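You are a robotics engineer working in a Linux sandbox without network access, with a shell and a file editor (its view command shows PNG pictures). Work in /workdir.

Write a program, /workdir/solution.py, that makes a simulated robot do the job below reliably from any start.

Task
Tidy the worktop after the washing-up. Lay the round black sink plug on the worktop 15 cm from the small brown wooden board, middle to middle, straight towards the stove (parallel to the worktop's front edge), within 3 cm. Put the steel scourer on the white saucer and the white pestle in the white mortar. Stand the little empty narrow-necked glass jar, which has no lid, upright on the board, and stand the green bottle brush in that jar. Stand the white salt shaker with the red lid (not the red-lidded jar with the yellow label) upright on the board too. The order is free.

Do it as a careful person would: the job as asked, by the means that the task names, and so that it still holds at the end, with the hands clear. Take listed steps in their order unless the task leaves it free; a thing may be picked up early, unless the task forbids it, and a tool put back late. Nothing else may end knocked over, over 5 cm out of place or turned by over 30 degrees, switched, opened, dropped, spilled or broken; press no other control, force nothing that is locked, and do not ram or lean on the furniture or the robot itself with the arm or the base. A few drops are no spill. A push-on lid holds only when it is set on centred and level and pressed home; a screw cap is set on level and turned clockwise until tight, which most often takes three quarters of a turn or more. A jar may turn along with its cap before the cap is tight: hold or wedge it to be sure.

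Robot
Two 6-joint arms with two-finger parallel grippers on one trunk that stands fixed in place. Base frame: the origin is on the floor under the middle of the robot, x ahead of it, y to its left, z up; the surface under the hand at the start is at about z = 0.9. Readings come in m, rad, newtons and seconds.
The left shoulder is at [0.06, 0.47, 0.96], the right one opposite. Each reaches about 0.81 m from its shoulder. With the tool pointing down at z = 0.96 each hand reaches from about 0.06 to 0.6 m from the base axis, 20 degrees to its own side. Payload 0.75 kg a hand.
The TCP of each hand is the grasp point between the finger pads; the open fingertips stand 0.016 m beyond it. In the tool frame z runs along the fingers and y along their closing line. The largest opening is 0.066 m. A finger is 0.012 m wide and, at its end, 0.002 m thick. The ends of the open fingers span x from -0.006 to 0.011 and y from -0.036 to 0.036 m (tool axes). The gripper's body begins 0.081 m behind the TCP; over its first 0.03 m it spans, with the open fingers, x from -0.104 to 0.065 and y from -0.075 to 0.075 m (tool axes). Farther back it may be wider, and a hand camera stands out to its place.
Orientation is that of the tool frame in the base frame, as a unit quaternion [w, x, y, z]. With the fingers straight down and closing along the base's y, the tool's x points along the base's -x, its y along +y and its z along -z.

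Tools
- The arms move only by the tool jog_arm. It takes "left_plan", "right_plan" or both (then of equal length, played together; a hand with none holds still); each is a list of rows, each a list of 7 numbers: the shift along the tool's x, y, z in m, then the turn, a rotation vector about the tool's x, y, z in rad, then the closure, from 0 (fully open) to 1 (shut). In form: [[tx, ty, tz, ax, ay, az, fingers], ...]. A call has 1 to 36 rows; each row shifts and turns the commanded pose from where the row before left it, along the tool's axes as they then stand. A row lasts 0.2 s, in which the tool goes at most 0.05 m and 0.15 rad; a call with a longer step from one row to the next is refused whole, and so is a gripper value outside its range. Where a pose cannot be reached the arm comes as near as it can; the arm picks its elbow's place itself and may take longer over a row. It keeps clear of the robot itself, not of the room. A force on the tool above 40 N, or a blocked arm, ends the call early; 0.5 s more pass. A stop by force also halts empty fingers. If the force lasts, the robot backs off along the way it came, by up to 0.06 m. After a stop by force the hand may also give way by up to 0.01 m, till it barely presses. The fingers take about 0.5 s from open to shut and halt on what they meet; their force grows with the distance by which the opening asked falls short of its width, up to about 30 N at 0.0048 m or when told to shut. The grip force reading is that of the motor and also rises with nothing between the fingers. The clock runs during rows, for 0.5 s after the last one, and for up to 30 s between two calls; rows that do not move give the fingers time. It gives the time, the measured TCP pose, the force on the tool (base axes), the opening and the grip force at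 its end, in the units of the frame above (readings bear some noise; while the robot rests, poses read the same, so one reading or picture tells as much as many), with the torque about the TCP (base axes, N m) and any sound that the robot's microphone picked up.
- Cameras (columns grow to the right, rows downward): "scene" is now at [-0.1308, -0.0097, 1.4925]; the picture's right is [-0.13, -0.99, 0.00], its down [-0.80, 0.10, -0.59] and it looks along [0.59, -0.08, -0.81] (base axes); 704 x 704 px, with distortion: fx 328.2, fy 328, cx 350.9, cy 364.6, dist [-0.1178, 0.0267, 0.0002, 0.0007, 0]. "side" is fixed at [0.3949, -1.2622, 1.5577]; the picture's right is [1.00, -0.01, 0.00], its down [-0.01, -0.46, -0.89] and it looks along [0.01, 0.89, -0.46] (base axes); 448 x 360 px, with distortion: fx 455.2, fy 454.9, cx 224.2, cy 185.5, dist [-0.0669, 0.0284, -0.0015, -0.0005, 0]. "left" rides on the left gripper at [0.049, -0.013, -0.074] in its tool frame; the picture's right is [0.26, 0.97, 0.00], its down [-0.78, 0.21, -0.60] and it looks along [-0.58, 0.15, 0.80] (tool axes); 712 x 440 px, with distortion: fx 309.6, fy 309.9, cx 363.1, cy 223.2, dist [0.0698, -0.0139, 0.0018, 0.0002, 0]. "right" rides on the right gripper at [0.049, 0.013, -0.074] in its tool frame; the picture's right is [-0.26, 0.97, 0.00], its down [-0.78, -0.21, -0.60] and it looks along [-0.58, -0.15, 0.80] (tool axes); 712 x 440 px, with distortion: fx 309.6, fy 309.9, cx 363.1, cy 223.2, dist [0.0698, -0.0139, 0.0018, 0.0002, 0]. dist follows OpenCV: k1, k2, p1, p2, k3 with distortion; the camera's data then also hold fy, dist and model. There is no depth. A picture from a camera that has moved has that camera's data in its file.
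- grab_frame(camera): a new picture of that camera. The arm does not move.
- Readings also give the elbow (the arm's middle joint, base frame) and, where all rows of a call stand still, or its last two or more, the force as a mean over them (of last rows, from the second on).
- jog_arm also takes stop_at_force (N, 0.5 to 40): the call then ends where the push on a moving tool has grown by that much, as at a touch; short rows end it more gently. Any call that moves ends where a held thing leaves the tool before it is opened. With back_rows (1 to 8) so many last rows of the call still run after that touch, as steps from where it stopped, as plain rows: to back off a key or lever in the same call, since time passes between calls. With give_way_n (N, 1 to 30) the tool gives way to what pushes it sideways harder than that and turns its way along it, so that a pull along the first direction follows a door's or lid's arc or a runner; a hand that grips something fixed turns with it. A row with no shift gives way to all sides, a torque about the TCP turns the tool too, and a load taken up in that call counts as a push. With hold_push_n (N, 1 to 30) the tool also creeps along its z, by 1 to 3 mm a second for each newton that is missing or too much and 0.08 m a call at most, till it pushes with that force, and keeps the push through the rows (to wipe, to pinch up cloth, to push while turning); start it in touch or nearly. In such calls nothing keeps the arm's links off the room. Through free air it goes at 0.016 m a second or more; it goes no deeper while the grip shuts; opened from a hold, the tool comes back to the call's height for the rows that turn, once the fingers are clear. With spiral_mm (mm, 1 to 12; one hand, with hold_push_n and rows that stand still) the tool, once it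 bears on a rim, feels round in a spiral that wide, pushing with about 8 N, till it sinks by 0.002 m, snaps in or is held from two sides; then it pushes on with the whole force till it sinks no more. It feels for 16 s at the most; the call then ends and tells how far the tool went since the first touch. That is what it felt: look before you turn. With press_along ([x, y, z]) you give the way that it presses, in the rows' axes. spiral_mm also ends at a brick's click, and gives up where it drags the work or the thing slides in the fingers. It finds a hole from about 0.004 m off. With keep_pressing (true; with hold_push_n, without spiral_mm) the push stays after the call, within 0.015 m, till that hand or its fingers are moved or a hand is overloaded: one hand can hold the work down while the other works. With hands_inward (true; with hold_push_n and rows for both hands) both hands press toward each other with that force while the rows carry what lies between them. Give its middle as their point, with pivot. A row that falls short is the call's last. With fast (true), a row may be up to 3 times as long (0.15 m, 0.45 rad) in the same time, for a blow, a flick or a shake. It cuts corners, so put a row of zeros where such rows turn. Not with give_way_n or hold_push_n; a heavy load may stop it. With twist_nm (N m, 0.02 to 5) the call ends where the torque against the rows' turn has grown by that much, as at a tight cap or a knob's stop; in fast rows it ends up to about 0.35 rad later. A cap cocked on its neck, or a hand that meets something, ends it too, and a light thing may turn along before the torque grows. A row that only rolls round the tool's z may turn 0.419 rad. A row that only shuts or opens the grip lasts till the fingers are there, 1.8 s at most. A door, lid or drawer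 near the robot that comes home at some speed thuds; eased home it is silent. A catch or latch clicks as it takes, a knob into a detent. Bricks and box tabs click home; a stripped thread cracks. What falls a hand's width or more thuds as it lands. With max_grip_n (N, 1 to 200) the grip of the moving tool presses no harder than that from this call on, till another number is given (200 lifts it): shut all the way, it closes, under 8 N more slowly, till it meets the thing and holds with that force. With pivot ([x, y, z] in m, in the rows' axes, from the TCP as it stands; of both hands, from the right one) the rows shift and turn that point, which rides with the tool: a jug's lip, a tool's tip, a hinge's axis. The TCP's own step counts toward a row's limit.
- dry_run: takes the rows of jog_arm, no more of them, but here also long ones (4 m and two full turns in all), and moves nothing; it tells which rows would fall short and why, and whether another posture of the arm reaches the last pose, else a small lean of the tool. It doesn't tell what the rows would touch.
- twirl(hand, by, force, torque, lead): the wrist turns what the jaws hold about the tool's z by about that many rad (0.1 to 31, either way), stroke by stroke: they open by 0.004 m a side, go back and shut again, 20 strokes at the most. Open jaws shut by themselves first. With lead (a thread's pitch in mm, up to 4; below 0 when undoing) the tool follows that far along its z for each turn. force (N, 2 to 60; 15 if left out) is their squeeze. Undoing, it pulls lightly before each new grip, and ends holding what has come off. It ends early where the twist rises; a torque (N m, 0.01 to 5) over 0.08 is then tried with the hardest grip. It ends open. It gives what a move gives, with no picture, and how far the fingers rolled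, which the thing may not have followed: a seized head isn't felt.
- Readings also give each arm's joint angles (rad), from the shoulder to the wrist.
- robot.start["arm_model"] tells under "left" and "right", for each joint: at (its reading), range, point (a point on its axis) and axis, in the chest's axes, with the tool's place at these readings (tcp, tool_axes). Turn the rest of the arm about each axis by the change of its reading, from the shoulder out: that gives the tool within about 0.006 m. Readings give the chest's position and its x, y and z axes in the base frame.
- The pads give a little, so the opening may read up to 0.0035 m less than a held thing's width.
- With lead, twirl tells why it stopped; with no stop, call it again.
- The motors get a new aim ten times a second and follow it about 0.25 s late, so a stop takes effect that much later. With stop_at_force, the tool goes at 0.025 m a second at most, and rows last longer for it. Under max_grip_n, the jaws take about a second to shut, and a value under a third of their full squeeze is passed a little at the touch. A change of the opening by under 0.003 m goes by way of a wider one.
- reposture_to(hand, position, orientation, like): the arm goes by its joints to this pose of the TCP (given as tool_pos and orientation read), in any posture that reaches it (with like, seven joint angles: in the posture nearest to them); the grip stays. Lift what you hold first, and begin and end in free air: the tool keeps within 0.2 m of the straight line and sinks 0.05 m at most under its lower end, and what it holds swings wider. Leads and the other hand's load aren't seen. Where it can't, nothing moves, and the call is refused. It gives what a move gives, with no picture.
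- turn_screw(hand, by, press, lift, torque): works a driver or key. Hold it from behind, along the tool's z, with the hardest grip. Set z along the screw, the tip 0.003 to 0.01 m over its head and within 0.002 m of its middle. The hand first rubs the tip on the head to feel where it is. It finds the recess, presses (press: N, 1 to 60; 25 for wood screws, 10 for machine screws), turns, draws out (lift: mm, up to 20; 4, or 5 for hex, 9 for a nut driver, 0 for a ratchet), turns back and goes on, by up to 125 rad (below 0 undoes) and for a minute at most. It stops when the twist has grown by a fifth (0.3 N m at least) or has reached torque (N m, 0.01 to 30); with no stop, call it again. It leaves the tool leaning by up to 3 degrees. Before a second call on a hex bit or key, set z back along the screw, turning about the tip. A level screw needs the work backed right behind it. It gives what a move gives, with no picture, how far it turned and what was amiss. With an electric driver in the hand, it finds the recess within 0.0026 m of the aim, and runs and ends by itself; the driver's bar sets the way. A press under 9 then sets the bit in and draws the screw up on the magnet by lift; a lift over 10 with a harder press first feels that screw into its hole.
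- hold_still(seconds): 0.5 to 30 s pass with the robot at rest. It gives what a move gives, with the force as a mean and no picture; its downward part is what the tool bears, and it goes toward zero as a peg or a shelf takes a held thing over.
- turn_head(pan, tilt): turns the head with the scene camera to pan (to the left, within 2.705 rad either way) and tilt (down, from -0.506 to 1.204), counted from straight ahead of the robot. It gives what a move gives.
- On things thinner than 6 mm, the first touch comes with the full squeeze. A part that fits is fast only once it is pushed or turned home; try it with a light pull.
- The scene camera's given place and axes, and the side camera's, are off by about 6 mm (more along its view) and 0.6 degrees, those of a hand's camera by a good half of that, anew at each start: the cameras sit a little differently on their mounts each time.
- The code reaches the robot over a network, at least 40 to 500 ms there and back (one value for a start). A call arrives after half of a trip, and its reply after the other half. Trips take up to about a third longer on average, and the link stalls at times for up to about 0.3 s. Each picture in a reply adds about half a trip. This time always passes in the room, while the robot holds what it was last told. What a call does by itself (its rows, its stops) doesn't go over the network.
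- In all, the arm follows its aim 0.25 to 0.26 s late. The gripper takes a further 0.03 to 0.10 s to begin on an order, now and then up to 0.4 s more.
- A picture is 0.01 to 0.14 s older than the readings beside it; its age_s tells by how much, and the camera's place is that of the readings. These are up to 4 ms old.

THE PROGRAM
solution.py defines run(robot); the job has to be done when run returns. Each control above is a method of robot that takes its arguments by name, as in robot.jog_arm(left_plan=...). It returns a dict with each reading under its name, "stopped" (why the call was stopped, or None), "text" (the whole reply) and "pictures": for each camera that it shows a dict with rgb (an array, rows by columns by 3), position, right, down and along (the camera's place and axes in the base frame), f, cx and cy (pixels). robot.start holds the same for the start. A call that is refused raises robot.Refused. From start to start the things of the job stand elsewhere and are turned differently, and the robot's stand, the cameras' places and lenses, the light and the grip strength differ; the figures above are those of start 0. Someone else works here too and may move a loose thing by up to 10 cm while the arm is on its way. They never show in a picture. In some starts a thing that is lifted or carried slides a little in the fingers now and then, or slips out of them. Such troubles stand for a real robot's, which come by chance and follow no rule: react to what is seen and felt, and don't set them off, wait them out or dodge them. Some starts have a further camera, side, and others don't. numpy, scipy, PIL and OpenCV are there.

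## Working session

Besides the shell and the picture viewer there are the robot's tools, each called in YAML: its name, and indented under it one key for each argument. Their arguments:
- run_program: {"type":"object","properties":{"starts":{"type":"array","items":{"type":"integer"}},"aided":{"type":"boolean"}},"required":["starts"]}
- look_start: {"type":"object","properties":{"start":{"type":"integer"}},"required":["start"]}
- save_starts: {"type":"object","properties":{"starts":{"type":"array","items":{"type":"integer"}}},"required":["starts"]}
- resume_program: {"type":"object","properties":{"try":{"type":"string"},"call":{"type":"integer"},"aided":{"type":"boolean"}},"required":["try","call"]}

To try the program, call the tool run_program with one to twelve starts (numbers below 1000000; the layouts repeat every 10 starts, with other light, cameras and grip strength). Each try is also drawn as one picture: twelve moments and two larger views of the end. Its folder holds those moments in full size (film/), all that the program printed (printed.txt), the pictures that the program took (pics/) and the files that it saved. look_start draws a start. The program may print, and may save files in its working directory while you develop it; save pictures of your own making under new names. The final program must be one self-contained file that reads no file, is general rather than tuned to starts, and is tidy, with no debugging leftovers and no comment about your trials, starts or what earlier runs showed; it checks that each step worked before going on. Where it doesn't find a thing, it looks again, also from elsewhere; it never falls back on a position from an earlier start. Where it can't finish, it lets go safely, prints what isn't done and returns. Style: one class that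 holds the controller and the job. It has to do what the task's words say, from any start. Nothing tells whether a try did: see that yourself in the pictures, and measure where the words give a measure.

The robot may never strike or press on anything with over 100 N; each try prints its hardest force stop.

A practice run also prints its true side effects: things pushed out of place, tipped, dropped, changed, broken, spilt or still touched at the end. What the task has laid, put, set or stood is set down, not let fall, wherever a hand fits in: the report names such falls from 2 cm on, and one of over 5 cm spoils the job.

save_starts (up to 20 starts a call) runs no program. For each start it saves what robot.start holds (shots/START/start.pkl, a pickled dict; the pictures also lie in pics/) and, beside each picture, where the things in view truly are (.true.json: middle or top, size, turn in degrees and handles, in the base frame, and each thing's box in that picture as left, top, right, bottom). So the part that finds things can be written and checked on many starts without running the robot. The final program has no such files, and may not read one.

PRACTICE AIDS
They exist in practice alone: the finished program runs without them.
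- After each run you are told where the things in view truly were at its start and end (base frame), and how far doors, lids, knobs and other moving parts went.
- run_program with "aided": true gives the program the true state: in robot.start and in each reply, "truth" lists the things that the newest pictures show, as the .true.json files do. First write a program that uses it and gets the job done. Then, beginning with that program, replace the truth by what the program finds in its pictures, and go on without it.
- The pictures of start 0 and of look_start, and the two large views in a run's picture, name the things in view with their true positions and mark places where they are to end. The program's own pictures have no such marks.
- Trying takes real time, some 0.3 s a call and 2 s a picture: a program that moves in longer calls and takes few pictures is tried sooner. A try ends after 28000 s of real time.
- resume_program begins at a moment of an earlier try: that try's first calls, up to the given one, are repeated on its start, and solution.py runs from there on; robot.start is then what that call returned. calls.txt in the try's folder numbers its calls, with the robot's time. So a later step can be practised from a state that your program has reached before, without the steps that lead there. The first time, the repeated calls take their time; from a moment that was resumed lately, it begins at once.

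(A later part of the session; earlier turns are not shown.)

```bash
cd /workdir; ls; wc -l src/*.py; awk 'length>120' src/*.py; cat src/a_head.py src/b_motion.py
```

```text
dev
pics
runs
shots
solution.py
src
start0
tmp
  139 src/a_head.py
  328 src/b_motion.py
  279 src/c_vision.py
  212 src/c_wfind.py
   47 src/c_xcalib.py
  166 src/d_plan.py
  340 src/e_job.py
 1511 total
"""Tidies the worktop after the washing-up with a two-armed robot."""
from collections import Counter
from contextlib import contextmanager, suppress
from types import SimpleNamespace as Record

import cv2
import numpy as np
from scipy.spatial.transform import Rotation


class Tidier:
    """The controller and the job. Lengths are in m, angles in rad, places in the base frame.

    A thing is known by its foot (the middle of its underside) and its axis (from foot to top).
    A pose is a position and a 3 x 3 matrix whose columns are the tool's axes.
    """

    UP = np.array([0.0, 0.0, 1.0])
    WORKTOP = 0.9
    BOARD = np.array([0.17, 0.12, 0.012])
    PLUG_DISTANCE = 0.15
    ORDER = ("scourer", "plug", "pestle", "shaker", "jar", "brush")
    HOSTS = {"scourer": "saucer", "pestle": "mortar", "brush": "jar"}
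    PARTNERS = {"jar": "shaker", "shaker": "jar"}
    FLOORS = {"saucer": 0.008, "mortar": 0.012, "jar": 0.005}
    BASES, IN_VESSELS = ("board", "saucer", "mortar"), ("pestle", "brush")
    FAINT = ("shaker", "scourer", "jar", "pestle")
    SWINGS = np.arange(-0.8, 0.81, 0.2)
    STANDOFF, LIFT, RETREAT = 0.1, 0.03, 0.075
    MOST_FAILURES, MOST_ROUNDS = 7, 50

    # The things in the order of searching: the least score of a true match, and the step of the search.
    SOUGHT = {"board": (0.45, 0.014), "kettle": (0.33, 0.012), "plug": (0.4, 0.006), "shaker": (0.25, 0.006),
              "spice jar": (0.3, 0.006), "saucer": (0.35, 0.008), "mortar": (0.3, 0.008), "brush": (0.3, 0.012),
              "scourer": (0.3, 0.006), "jar": (0.22, 0.005), "pestle": (0.29, 0.005)}

    # Outlines of the round things, as (radius, height) from the foot upwards.
    PROFILES = {
        "plug": [(0.022, 0), (0.025, 0.009), (0.0055, 0.0095), (0.0055, 0.024)],
        "scourer": [(0.012, 0.001), (0.025, 0.006), (0.031, 0.015), (0.025, 0.025), (0.012, 0.031)],
        "pestle": [(0.008, 0), (0.014, 0.005), (0.016, 0.015), (0.012, 0.04), (0.0095, 0.1),
                   (0.011, 0.118), (0.005, 0.125)],
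        "jar": [(0.0215, 0), (0.0215, 0.052), (0.013, 0.072), (0.013, 0.092)],
        "shaker": [(0.024, 0.002), (0.024, 0.08), (0.021, 0.092), (0.023, 0.093), (0.023, 0.115)],
        "brush": [(0.0045, 0), (0.0045, 0.16), (0.008, 0.162), (0.008, 0.19)],
        "saucer": [(0.04, 0), (0.075, 0.02)],
        "mortar": [(0.035, 0), (0.056, 0.028), (0.06, 0.067)],
        "spice jar": [(0.025, 0.002), (0.025, 0.08), (0.021, 0.098), (0.024, 0.099), (0.024, 0.12)],
        "kettle": [(0.078, 0.022), (0.06, 0.235)],
    }

    INNER_RINGS = {"mortar": [(0.053, 0.067)], "saucer": [(0.046, 0.013)], "jar": [(0.0105, 0.092)]}
    CREASES = {"mortar": 0.7, "saucer": 1.0, "jar": 0.5, "shaker": 0.3, "spice jar": 0.3}
    TALL = ("pestle", "jar", "shaker", "brush")

    # Colours of the things: the colour, the factor left when it is missing, the angles round the axis
    # (from the camera's side) at which it is tested, and (radius, height) where it is and is not.
    FRONT, ROUND = (-0.6, 0, 0.6), (0, 1.05, 2.1, 3.15, 4.2, 5.25)
    COLOURS = {
        "plug": [("dark", 0, ROUND, [(0.01, 0.009), (0.019, 0.009)], [(0.04, 0.008)])],
        "scourer": [("speckled", 0, ROUND, [(0.008, 0.025), (0.02, 0.02)], [(0.048, 0.012)])],
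        "pestle": [("white", 0, FRONT, [(0.014, 0.025), (0.011, 0.055), (0.01, 0.08), (0.01, 0.11)], [])],
        "jar": [("white", 0, FRONT, [(0.0215, 0.015), (0.0215, 0.045), (0.013, 0.08)], []),
                ("glass", 0.4, FRONT, [(0.0215, 0.01), (0.0215, 0.025), (0.0215, 0.04), (0.019, 0.056)],
                 [(0.032, 0.005), (0.032, 0.02), (0.032, 0.035)])],
        "shaker": [("red", 0, FRONT, [(0.023, 0.099), (0.023, 0.109), (0, 0.11), (-0.012, 0.11)], []),
                   ("white", 0.1, FRONT, [(0.024, 0.028), (0.024, 0.042), (0.024, 0.056), (0.024, 0.074)], [])],
        "spice jar": [("red", 0.2, FRONT, [(0.024, 0.104), (0.024, 0.114)], []),
                      ("yellow", 0, FRONT, [(0.025, 0.025), (0.025, 0.04), (0.025, 0.055)], [])],
        "brush": [("green", 0, (0,), [(0.002, z) for z in np.linspace(0.004, 0.155, 14)],
                   [(0.001, -0.008), (0.001, 0.172), (0.001, 0.182), (0.014, 0.04), (0.014, 0.12)])],
        "saucer": [("white", 0, ROUND, [(0.03, 0.008), (0.06, 0.016)], [])],
        "mortar": [("white", 0, ROUND, [(0.048, 0.06), (0.057, 0.067)], [])],
        "kettle": [("white", 0, FRONT, [(0.073, 0.06), (0.068, 0.13), (0.062, 0.2)], [])],
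        "board": [("brown", 0, (0.6, 2.54, 3.74, 5.68), [(r, 0.012) for r in (0.03, 0.06, 0.09)], [(0.135, 0.006)]),
                  ("brown", 0.2, (-0.3, 0, 0.3, 2.84, 3.14, 3.44), [(0.04, 0.012), (0.07, 0.012)], [(0.106, 0.006)])],
    }

    # How a thing is gripped: the height of the grip above its foot, how far beyond the TCP that point lies,
    # its width there, the opening on the way in, the least, best and largest tilt, and the score of a sure match.
    GRIPS = {
        "plug": Record(height=0.0205, depth=0.008, width=0.011, opening=0.03, tilts=(0.0, 0.3, 0.7), sure=0.5),
        "scourer": Record(height=0.015, depth=0.005, width=0.054, opening=0.066, tilts=(0.0, 0.3, 1.0), sure=0.6),
        "pestle": Record(height=0.098, depth=-0.004, width=0.019, opening=0.066, tilts=(0.5, 0.8, 1.3), sure=0.45),
        "jar": Record(height=0.045, depth=-0.004, width=0.043, opening=0.066, tilts=(0.5, 0.75, 1.1), sure=0.33),
        "shaker": Record(height=0.064, depth=-0.004, width=0.048, opening=0.066, tilts=(0.6, 0.85, 1.3), sure=0.39),
        "brush": Record(height=0.125, depth=0.011, width=0.009, opening=0.04, tilts=(1.55, 1.65, 1.85), sure=0.3),
    }

    # The arms: links, the upper arm's built-in bend, the shoulder's sag on the move, joint ranges with a margin.
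    SHOULDERS = {"left": np.array([0.06, 0.47, 0.96]), "right": np.array([0.06, -0.47, 0.96])}
    UPPER_ARM, FOREARM, HAND, BEND, SAG = 0.3059, 0.3, 0.1997, 0.196, 0.042
    LOWEST = np.array([-2.5, -1.7, 0.53, -1.35, -1.7, -2.85])
    HIGHEST = np.array([2.5, 1.15, 2.95, 1.35, 2.12, 2.85])
    FULL_OPENING = 0.066

    # Balls (x, y, z, radius) in the tool frame that cover the gripper, and one finger from its pad.
    BODY_BALLS = np.array(
        [(x, y, -0.087, 0.015) for x in (-0.02, 0.02) for y in (-0.062, -0.03, 0, 0.03, 0.062)]
        + [(0.053, -0.008, -0.078, 0.014), (0.053, 0.008, -0.078, 0.014), (-0.055, 0, -0.115, 0.024),
           (-0.083, 0, -0.11, 0.027), (0, 0, -0.115, 0.03), (0, 0, -0.15, 0.033), (0, 0, -0.195, 0.033)])
    FINGER_BALLS = np.array(
        [(0.002, 0.001, 0.011, 0.005), (0.002, 0.004, -0.004, 0.008), (-0.008, 0.008, -0.024, 0.01),
         (0.008, 0.008, -0.024, 0.01), (-0.016, 0.014, -0.046, 0.014), (0.014, 0.014, -0.046, 0.014),
         (0, 0.016, -0.066, 0.018)])

    FINGER_CORNERS = np.array(
        [(x, y, 0.0153) for x in (-0.0015, 0.009) for y in (-0.0005, 0.002)]
        + [(x, y, -0.046) for x in (-0.026, 0.026) for y in (0.002, 0.024)] + [(0.028, y, -0.062) for y in (0, 0.029)])
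    FINGERTIP_EDGES = np.array([[(-0.0088, 0.0018, -0.0069), (-0.001, -0.0004, 0.0151)],
                                [(-0.001, -0.0004, 0.0151), (0.0086, -0.0004, 0.0151)],
                                [(0.0086, 0.0018, 0.0151), (0.0142, 0.0074, -0.0069)]])

    class Setback(Exception):
        """A step did not work out; the job looks again and plans anew."""

    def __init__(self, robot):
        self.robot = robot
        self.reading = robot.start
        self.random = np.random.default_rng(0)
        self.things = {}
        self.along_edge = np.array([0.0, -1.0, 0.0])
        self.front = None
        self.scene_offset = np.zeros(3)
        self.scene = None
        self.background = None
        self.backdrops = {}
        self.busy_with = "view"
        self.headroom = 0.0
        self.prepared = False
        self.failures = Counter()
        self.doubts = []
        self.disturbed = set()
        self.hands = {}
        for side in self.SHOULDERS:
            self.hands[side] = Record(side=side, shoulder=self.SHOULDERS[side], wrist_errors=np.zeros(3),
                                      mount=np.zeros(3), offset=np.zeros(3), closure=0.0, load=None, way_out=None)
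            self.hands[side].aim = self.read_pose(self.hands[side])

    # ------------------------------------------------------------------ geometry

    @staticmethod
    def turn(axis, angle):
        """Matrices that turn by the angle (or angles) about the axis."""
        vectors = np.multiply.outer(angle, np.asarray(axis, float))
        return Rotation.from_rotvec(vectors.reshape(-1, 3)).as_matrix().reshape(vectors.shape + (3,))

    @staticmethod
    def unit(vector):
        return vector / (np.linalg.norm(vector, axis=-1, keepdims=True) + 1e-12)

    def whim(self, count, repeats):
        """Random costs that make a step which is being repeated choose differently."""
        return self.random.random(count) * 0.4 * min(repeats, 3)

    def leeway(self):
        """How much closer to things a step may come after it has failed."""
        return 0.0015 * min(self.failures[self.busy_with], 4)

    def axes(self, heading, tilt, roll=0.0):
        """The tool's axes when it leans from straight down by tilt, towards heading."""
        return self.turn(self.UP, heading) @ self.turn((0, 1, 0), np.pi - tilt) @ self.turn(self.UP, roll)

    @staticmethod
    def bearing(hand, point):
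        return np.arctan2(point[..., 1] - hand.shoulder[1], point[..., 0] - hand.shoulder[0])

    def joints(self, hand, position, axes):
        """Joint angles, wrist and elbow for poses; poses out of reach get a straight elbow."""
        wrist = position - self.HAND * axes[..., 2]
        reach = wrist - hand.shoulder
        pan = self.bearing(hand, wrist)
        a, b = self.UPPER_ARM, self.FOREARM
        bend = np.arccos(np.clip(((reach ** 2).sum(-1) - a * a - b * b) / (2 * a * b), -1, 1))
        lean = (np.arctan2(np.hypot(reach[..., 0], reach[..., 1]), reach[..., 2])
                - np.arctan2(b * np.sin(bend), a + b * np.cos(bend)))
        outward = np.stack([np.cos(pan), np.sin(pan), 0 * pan], -1)
        elbow = hand.shoulder + a * (np.sin(lean)[..., None] * outward + np.cos(lean)[..., None] * self.UP)
        rest = np.swapaxes(self.turn(self.UP, pan) @ self.turn((0, 1, 0), lean + bend), -1, -2) @ axes
        ahead, aside = rest[..., 0, 2], rest[..., 1, 2]
        twist = np.arctan(aside * ahead / (ahead ** 2 + 1e-6))
        pitch = np.arctan2(ahead * np.cos(twist) + aside * np.sin(twist), rest[..., 2, 2])
        across = -np.sin(twist)[..., None] * rest[..., 0, :] + np.cos(twist)[..., None] * rest[..., 1, :]
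        roll = np.arctan2(across[..., 0], across[..., 1])
        angles = np.stack([pan, lean - self.BEND, bend + self.BEND, twist, pitch, roll], -1)
        return angles, wrist, elbow

    def twist(self, hand, position, axes, changes):
        """How the tool turns in the base frame when the wrist's three joints change a little."""
        angles, wrist, elbow = self.joints(hand, position, axes)
        hinge = np.sin(angles[..., 5:]) * axes[..., 0] + np.cos(angles[..., 5:]) * axes[..., 1]
        return Rotation.from_rotvec(changes @ np.stack([self.unit(wrist - elbow), hinge, axes[..., 2]], -2)).as_matrix()

    def cylinders(self, name, thing):
        """Cylinders (foot, axis, radius, height) that cover a thing."""
        if name == "board":
            return [(thing.foot + shift * thing.long_side, self.UP, 0.066, self.BOARD[2])
                    for shift in (-0.032, 0.032)]
        radius, height = np.max(self.PROFILES[name], axis=0)
        if name == "kettle":
            handle = thing.foot + 0.08 * self.along_edge - 0.05 * np.cross(self.UP, self.along_edge)
            return [(thing.foot, self.UP, radius, height + 0.035), (thing.foot, self.UP, 0.095, 0.028),
                    (handle, self.UP, 0.065, height)]
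        if name == "jar":
            return [(thing.foot, thing.axis, radius, 0.064), (thing.foot, thing.axis, 0.014, height)]
        if name == "pestle":
            return [(thing.foot, thing.axis, radius, 0.04), (thing.foot, thing.axis, 0.012, height)]
        if name == "brush" and thing.axis[2] > 0.7:
            return [(thing.foot + 0.1 * self.UP, self.UP, 0.028, height - 0.1)]
        if name == "plug":
            return [(thing.foot, thing.axis, radius, 0.01), (thing.foot, thing.axis, 0.006, height)]
        return [(thing.foot, thing.axis, radius, height)]

    def gap_to_things(self, centres, radii, skip=()):
        """The least gap between balls (last two dimensions) and the known things."""
        gap = np.full(centres.shape[:-2], 1.0)
        for name, thing in self.things.items():
            if name in skip:
                continue
            for foot, axis, radius, height in self.cylinders(name, thing):
                offset = centres - foot
                along = offset @ axis
                beside = np.sqrt(np.maximum(np.einsum("...i,...i", offset, offset) - along ** 2, 0)) - radius
                beyond = np.maximum(along - height, -along)
                inside = np.minimum(np.maximum(beside, beyond), 0)
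                distance = np.hypot(np.maximum(beside, 0), np.maximum(beyond, 0)) + inside
                gap = np.minimum(gap, (distance - radii).min(-1))
        return gap

    def load_balls(self, load):
        """Balls in the tool frame that cover a held thing, without reaching past its ends."""
        radius, height = np.max(self.PROFILES[load.name], axis=0)
        if height > 2 * radius:
            steps = np.linspace(radius, height - radius, min(9, int(height / radius)))
            return np.array([(*(load.foot + step * load.axis), radius) for step in steps])
        first = self.unit(np.cross(load.axis, (0.3, 1, 0.1)))
        ring = self.turn(load.axis, np.arange(6) * np.pi / 3) @ first * (radius - height / 2)
        return np.c_[load.foot + load.axis * height / 2 + ring, np.full(6, height / 2)]

    def hand_balls(self, opening):
        finger = self.FINGER_BALLS + (0, opening / 2, 0, 0)
        return np.vstack([self.BODY_BALLS, finger, finger * (1, -1, 1, 1)])

    def overreach(self, angles):
        """How far the joints are beyond their ranges."""
        return np.maximum(self.LOWEST - angles, angles - self.HIGHEST)

    def assess(self, hand, position, axes, opening, load=None, skip=(), slack=0.0):
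        """For poses: the joint angles, and the least gap of arm, hand and load to anything else."""
        angles, wrist, elbow = self.joints(hand, position, axes)
        balls = self.hand_balls(opening)
        above_worktop = np.ones(len(balls))
        above_worktop[:len(self.BODY_BALLS)] = 0
        if load is not None:
            balls = np.vstack([balls, self.load_balls(load)])
            above_worktop = np.r_[above_worktop, np.zeros(len(balls) - len(above_worktop))]
        centres = position[..., None, :] + balls[:, :3] @ np.swapaxes(axes, -1, -2)
        floor = (centres[..., 2] - balls[:, 3] - self.WORKTOP + 0.03 * above_worktop).min(-1) - self.headroom
        forearm = wrist[..., None, :] + np.linspace(0.15, 0.9, 5)[:, None] * (elbow - wrist)[..., None, :]
        centres = np.concatenate([centres, forearm], -2)
        gap = np.minimum(floor, self.gap_to_things(centres, np.r_[balls[:, 3], np.full(5, 0.045)], skip))
        return angles, np.where((self.overreach(angles) < slack).all(-1), gap, -1.0)

    # ------------------------------------------------------------------ moving

    def call(self, control, **arguments):
        try:
            reply = getattr(self.robot, control)(**arguments)
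        except self.robot.Refused as refusal:
            raise self.Setback(f"{control} was refused: {refusal}") from refusal
        if "left_tool_pos" in reply:
            self.reading = reply
        return reply

    def read_pose(self, hand):
        """The pose of the hand as its motors report it."""
        w, x, y, z = self.reading[hand.side + "_orientation"]
        return np.array(self.reading[hand.side + "_tool_pos"]), Rotation.from_quat([x, y, z, w]).as_matrix()

    def pose(self, hand):
        """The pose of the hand with its measured errors put right."""
        position, axes = self.read_pose(hand)
        return position - hand.offset, self.twist(hand, position, axes, hand.wrist_errors) @ axes

    def width(self, hand):
        return self.reading[hand.side + "_width"]

    def check_arrival(self, hand, reply):
        """Makes sure that the hand has come near its commanded pose."""
        position, axes = self.read_pose(hand)
        if reply["stopped"] or np.linalg.norm(position - hand.aim[0]) > 0.06:
            hand.aim = position, axes
            raise self.Setback(f"the {hand.side} arm did not arrive ({reply['stopped'] or 'it fell short'})")

    def play(self, hand, poses, speed):
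        """Leads the commanded pose through the poses, at most speed m a row."""
        position, axes = hand.aim
        rows, aims = [], []
        for next_position, next_axes in poses:
            shift = next_position - position
            rotation = Rotation.from_matrix(axes.T @ next_axes).as_rotvec()
            count = int(np.ceil(max(np.linalg.norm(shift) / speed, np.linalg.norm(rotation) / 0.14, 1)))
            for _ in range(count):
                rows.append([*map(float, axes.T @ shift / count), *map(float, rotation / count), hand.closure])
                position, axes = position + shift / count, axes @ Rotation.from_rotvec(rotation / count).as_matrix()
                aims.append((position, axes))
        for first in range(0, len(rows), 36):
            reply = self.call("jog_arm", **{hand.side + "_plan": rows[first:first + 36]})
            hand.aim = aims[first:first + 36][-1]
            self.check_arrival(hand, reply)

    def go(self, hand, position, axes, speed=0.012, tolerance=0.0015, tries=3):
        """Goes straight to a pose nearby, and makes up for where the soft joints come to rest."""
        for attempt in range(tries):
            now, now_axes = self.pose(hand)
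            miss = position - now
            skew = Rotation.from_matrix(axes @ now_axes.T).as_rotvec()
            if attempt and np.linalg.norm(miss) < tolerance and np.linalg.norm(skew) < 0.02:
                break
            if attempt:
                miss *= min(1.0, 0.008 / (np.linalg.norm(miss) + 1e-9))
            aim_axes = Rotation.from_rotvec(skew * (0.6 if attempt else 1)).as_matrix() @ hand.aim[1]
            if np.linalg.norm(skew) < 0.012:
                aim_axes = hand.aim[1]
            self.play(hand, [(hand.aim[0] + miss, aim_axes)], speed)

    def shift(self, hand, vector, speed=0.012):
        self.play(hand, [(hand.aim[0] + vector, hand.aim[1])], speed)

    def touch_down(self, hand, direction, least, most):
        """Advances in small steps until the tool no longer follows, then eases the push; tells if it touched.

        Friction holds a resting arm for a while, so a halt counts sooner once the tool has been seen to move
        and has gone the least way at which a touch is expected.
        """
        step, start = 0.003, self.pose(hand)[0]
        gone, halts, moving = 0.0, 0, False
        for _ in range(int(most / step) + 24):
            self.shift(hand, step * direction)
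            progress = (self.pose(hand)[0] - start) @ direction - gone
            gone += progress
            halts = halts + 1 if progress < 0.45 * step else 0
            moving = moving or progress > 0.8 * step
            push = -direction @ self.reading[hand.side + "_force"]
            if halts >= (12 if not moving else 7 if gone < least else 4) or (halts and push > 22):
                self.shift(hand, -step * min(halts, 4) * direction)
                return True
            if gone > most:
                break
        return False

    def set_fingers(self, hand, opening, rows=1):
        closures = np.linspace(hand.closure, 1 - opening / self.FULL_OPENING, rows + 1)[1:].clip(0, 1)
        hand.closure = float(closures[-1])
        self.call("jog_arm", **{hand.side + "_plan": [[0] * 6 + [float(c)] for c in closures]})

    def blend(self, hand, points, frames, share):
        """Poses along legs from way point to way point; the tool turns along with the arm."""
        own = Rotation.from_matrix((self.turn(self.UP, -self.bearing(hand, points)) @ frames).reshape(-1, 3, 3))
        index = np.arange(len(own)).reshape(points.shape[:-1])
        begin, end = index[..., :-1].ravel(), index[..., 1:].ravel()
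        turns = (own[begin].inv() * own[end]).as_rotvec()[:, None] * share[:, None]
        turned = own[np.repeat(begin, len(share))] * Rotation.from_rotvec(turns.reshape(-1, 3))
        position = points[..., :-1, None, :] + share[:, None] * np.diff(points, axis=-2)[..., None, :]
        position = position.reshape(*points.shape[:-2], -1, 3)
        axes = turned.as_matrix().reshape(position.shape + (3,))
        return position, self.turn(self.UP, self.bearing(hand, position)) @ axes

    def route(self, hand, start, goal, opening, load):
        """A short and clear way between two poses, as way points with their tool axes."""
        ends = np.array([start[0], goal[0]])
        end_axes = np.array([start[1], goal[1]])
        end_angles = self.joints(hand, ends, end_axes)[0]
        slack = np.maximum(self.overreach(end_angles).max(0) + 0.04, 0)
        end_gap = self.assess(hand, ends, end_axes, opening, load, slack=slack)[1]
        least = min(0.008, end_gap.min() - 0.003) - self.leeway()
        heading = self.bearing(hand, ends)
        outward = np.stack([np.cos(heading), np.sin(heading), 0 * heading], -1)
        own = self.turn(self.UP, -heading) @ end_axes
        unswung = self.turn(self.UP, np.arctan2(own[:, 0, 1], own[:, 1, 1])) @ own
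        half_roll = end_angles[:, 5] / 2
        keep_upright = load is not None and (end_axes @ load.axis)[:, 2].min() > 0.94
        best, best_cost, count, polished = None, np.inf, 120, 0
        for attempt in range(20):
            draw = self.random.random((count, 2, 6))
            draw[0] = (0, 0, 0.5, 0, 0, 0)
            if best is not None:
                draw = np.clip(best[2] + self.random.normal(0, 0.1, draw.shape), 0, 1)
            back, rise, aside, early, neutral, tilt = np.moveaxis(draw, -1, 0)
            via = ends + (0.3 * rise ** 1.5)[..., None] * self.UP - (0.28 * back ** 2)[..., None] * outward
            via += (0.8 * (aside - 0.5) ** 3)[..., None] * np.cross(self.UP, outward)
            via += (0.4 * early ** 2)[..., None] * (ends[::-1] - ends) * (1, 1, 0)
            in_plane = unswung if keep_upright else self.axes(0, np.clip(2.4 * tilt - 0.3, 0, 1.65), half_roll)
            via_own = np.where((neutral > 0.4)[..., None, None], in_plane, own)
            via_axes = self.turn(self.UP, self.bearing(hand, via)) @ via_own
            points = np.insert(np.tile(ends, (count, 1, 1)), [1, 1], via, axis=1)
            frames = np.insert(np.tile(end_axes, (count, 1, 1, 1)), [1, 1], via_axes, axis=1)
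            position, axes = self.blend(hand, points, frames, np.linspace(0, 1, 14))
            angles, gap = self.assess(hand, position, axes, opening, load, slack=slack)
            steps = np.abs(np.diff(angles, axis=1))
            lengths = np.linalg.norm(np.diff(position, axis=1), axis=-1)
            tight = (np.maximum(0.035 - gap[:, 1:], 0) / 0.01) ** 2
            cost = lengths.sum(1) + 0.06 * steps.sum((1, 2)) + (tight * (3 * lengths + 0.004)).sum(1)
            cost += 30 * (np.maximum(0.9 - angles[:, 1:, 2], 0) * lengths).sum(1)
            cost += (angles[..., 3] ** 2 * (np.abs(angles[..., 4]) < 0.4)).max(1)
            if load is not None:
                cost += 1.5 * (position[..., 2].max(1) - self.WORKTOP)
                cost += 8 * np.maximum(self.front + 0.06 - position[..., 0], 0).max(1)
            cost[(gap[:, 1:].min(1) < least) | (steps.max((1, 2)) > 0.45)] = np.inf
            pick = cost.argmin()
            polished += best is not None
            if cost[pick] < best_cost:
                best, best_cost = (points[pick], frames[pick], draw[pick]), cost[pick]
            if polished >= (2 if load is None else 4):
                break
        if best is None:
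            raise self.Setback(f"there is no clear way for the {hand.side} arm")
        return best[:2]

    def swing(self, hand, position, axes):
        """Goes to a pose nearby joint by joint, which takes the wrist safely through its dead point."""
        x, y, z, w = Rotation.from_matrix(axes).as_quat().tolist()
        like = np.insert(self.joints(hand, position, axes)[0], 2, 0.0).tolist()
        reply = self.call("reposture_to", hand=hand.side, position=position.tolist(), orientation=[w, x, y, z],
                          like=like)
        hand.aim = position, axes
        self.check_arrival(hand, reply)

    def pace(self, hand, path, path_axes):
        """The indices of the poses on a path that are a row apart, with a gentle start and stop."""
        speed, rate = (0.035, 0.13) if hand.load is None else (0.022, 0.1)
        bent = np.abs(np.diff(self.joints(hand, path, path_axes)[0], axis=0)).max(1)
        turned = Rotation.from_matrix(np.swapaxes(path_axes[:-1], 1, 2) @ path_axes[1:]).magnitude()
        effort = np.maximum(np.linalg.norm(np.diff(path, axis=0), axis=1) / speed, np.maximum(bent, turned) / rate)
        clock = np.r_[0, np.cumsum(effort + 1e-6)]
        ticks = np.arange(1, np.ceil(clock[-1]) + 3)
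        progress = np.cumsum(np.minimum(np.minimum(ticks, ticks[::-1]) / 3, 1))
        return np.searchsorted(clock, progress / progress[-1] * clock[-1]).clip(0, len(path) - 1)

    def travel(self, hand, position, axes):
        """Goes round everything known to a pose in free air, aiming higher by as much as the arm sags."""
        points, frames = self.route(hand, self.pose(hand), (position, axes), self.width(hand), hand.load)
        path, path_axes = self.blend(hand, points, frames, np.linspace(0, 1, 60))
        angles = self.joints(hand, path, path_axes)[0]
        raised = self.turn(self.UP, angles[:, 0]) @ self.turn((0, 1, 0), -self.SAG) @ self.turn(self.UP, -angles[:, 0])
        aims = hand.shoulder + hand.offset + np.einsum("nij,nj->ni", raised, path - hand.shoulder)
        aim_axes = raised @ self.twist(hand, path, path_axes, -hand.wrist_errors) @ path_axes
        pitches = np.array([angles[:, 4], angles[:, 4] - hand.wrist_errors[1]])
        sides = np.sign(pitches[1]) * (np.abs(pitches).min(0) > 0.11)
        sides[[0, -1]] = np.sign(pitches[1, [0, -1]])
        clear = np.nonzero(sides)[0]
        for number, leg in enumerate(np.split(clear, np.nonzero(np.diff(sides[clear]))[0] + 1)):
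            leg = np.arange(leg[0], leg[-1] + 1)
            if number:
                self.swing(hand, aims[leg[0]], aim_axes[leg[0]])
            leg = leg[self.pace(hand, path[leg], path_axes[leg])]
            self.play(hand, zip(aims[leg], aim_axes[leg]), 0.049)

    def park(self, hand):
        """Takes the hand up and to its own side, out of the scene camera's view, with the wrist untwisted."""
        position, axes = hand.shoulder + (0.22, 0, 0.25), self.axes(0.0, 0.25)
        if np.linalg.norm(self.pose(hand)[0] - position) > 0.04:
            self.travel(hand, position, axes)
        astray = np.linalg.norm(self.read_pose(hand)[0] - hand.aim[0]) > 0.02
        if astray or abs(self.reading[hand.side + "_joint angles"][4]) > 1.7:
            self.swing(hand, position, axes)
```

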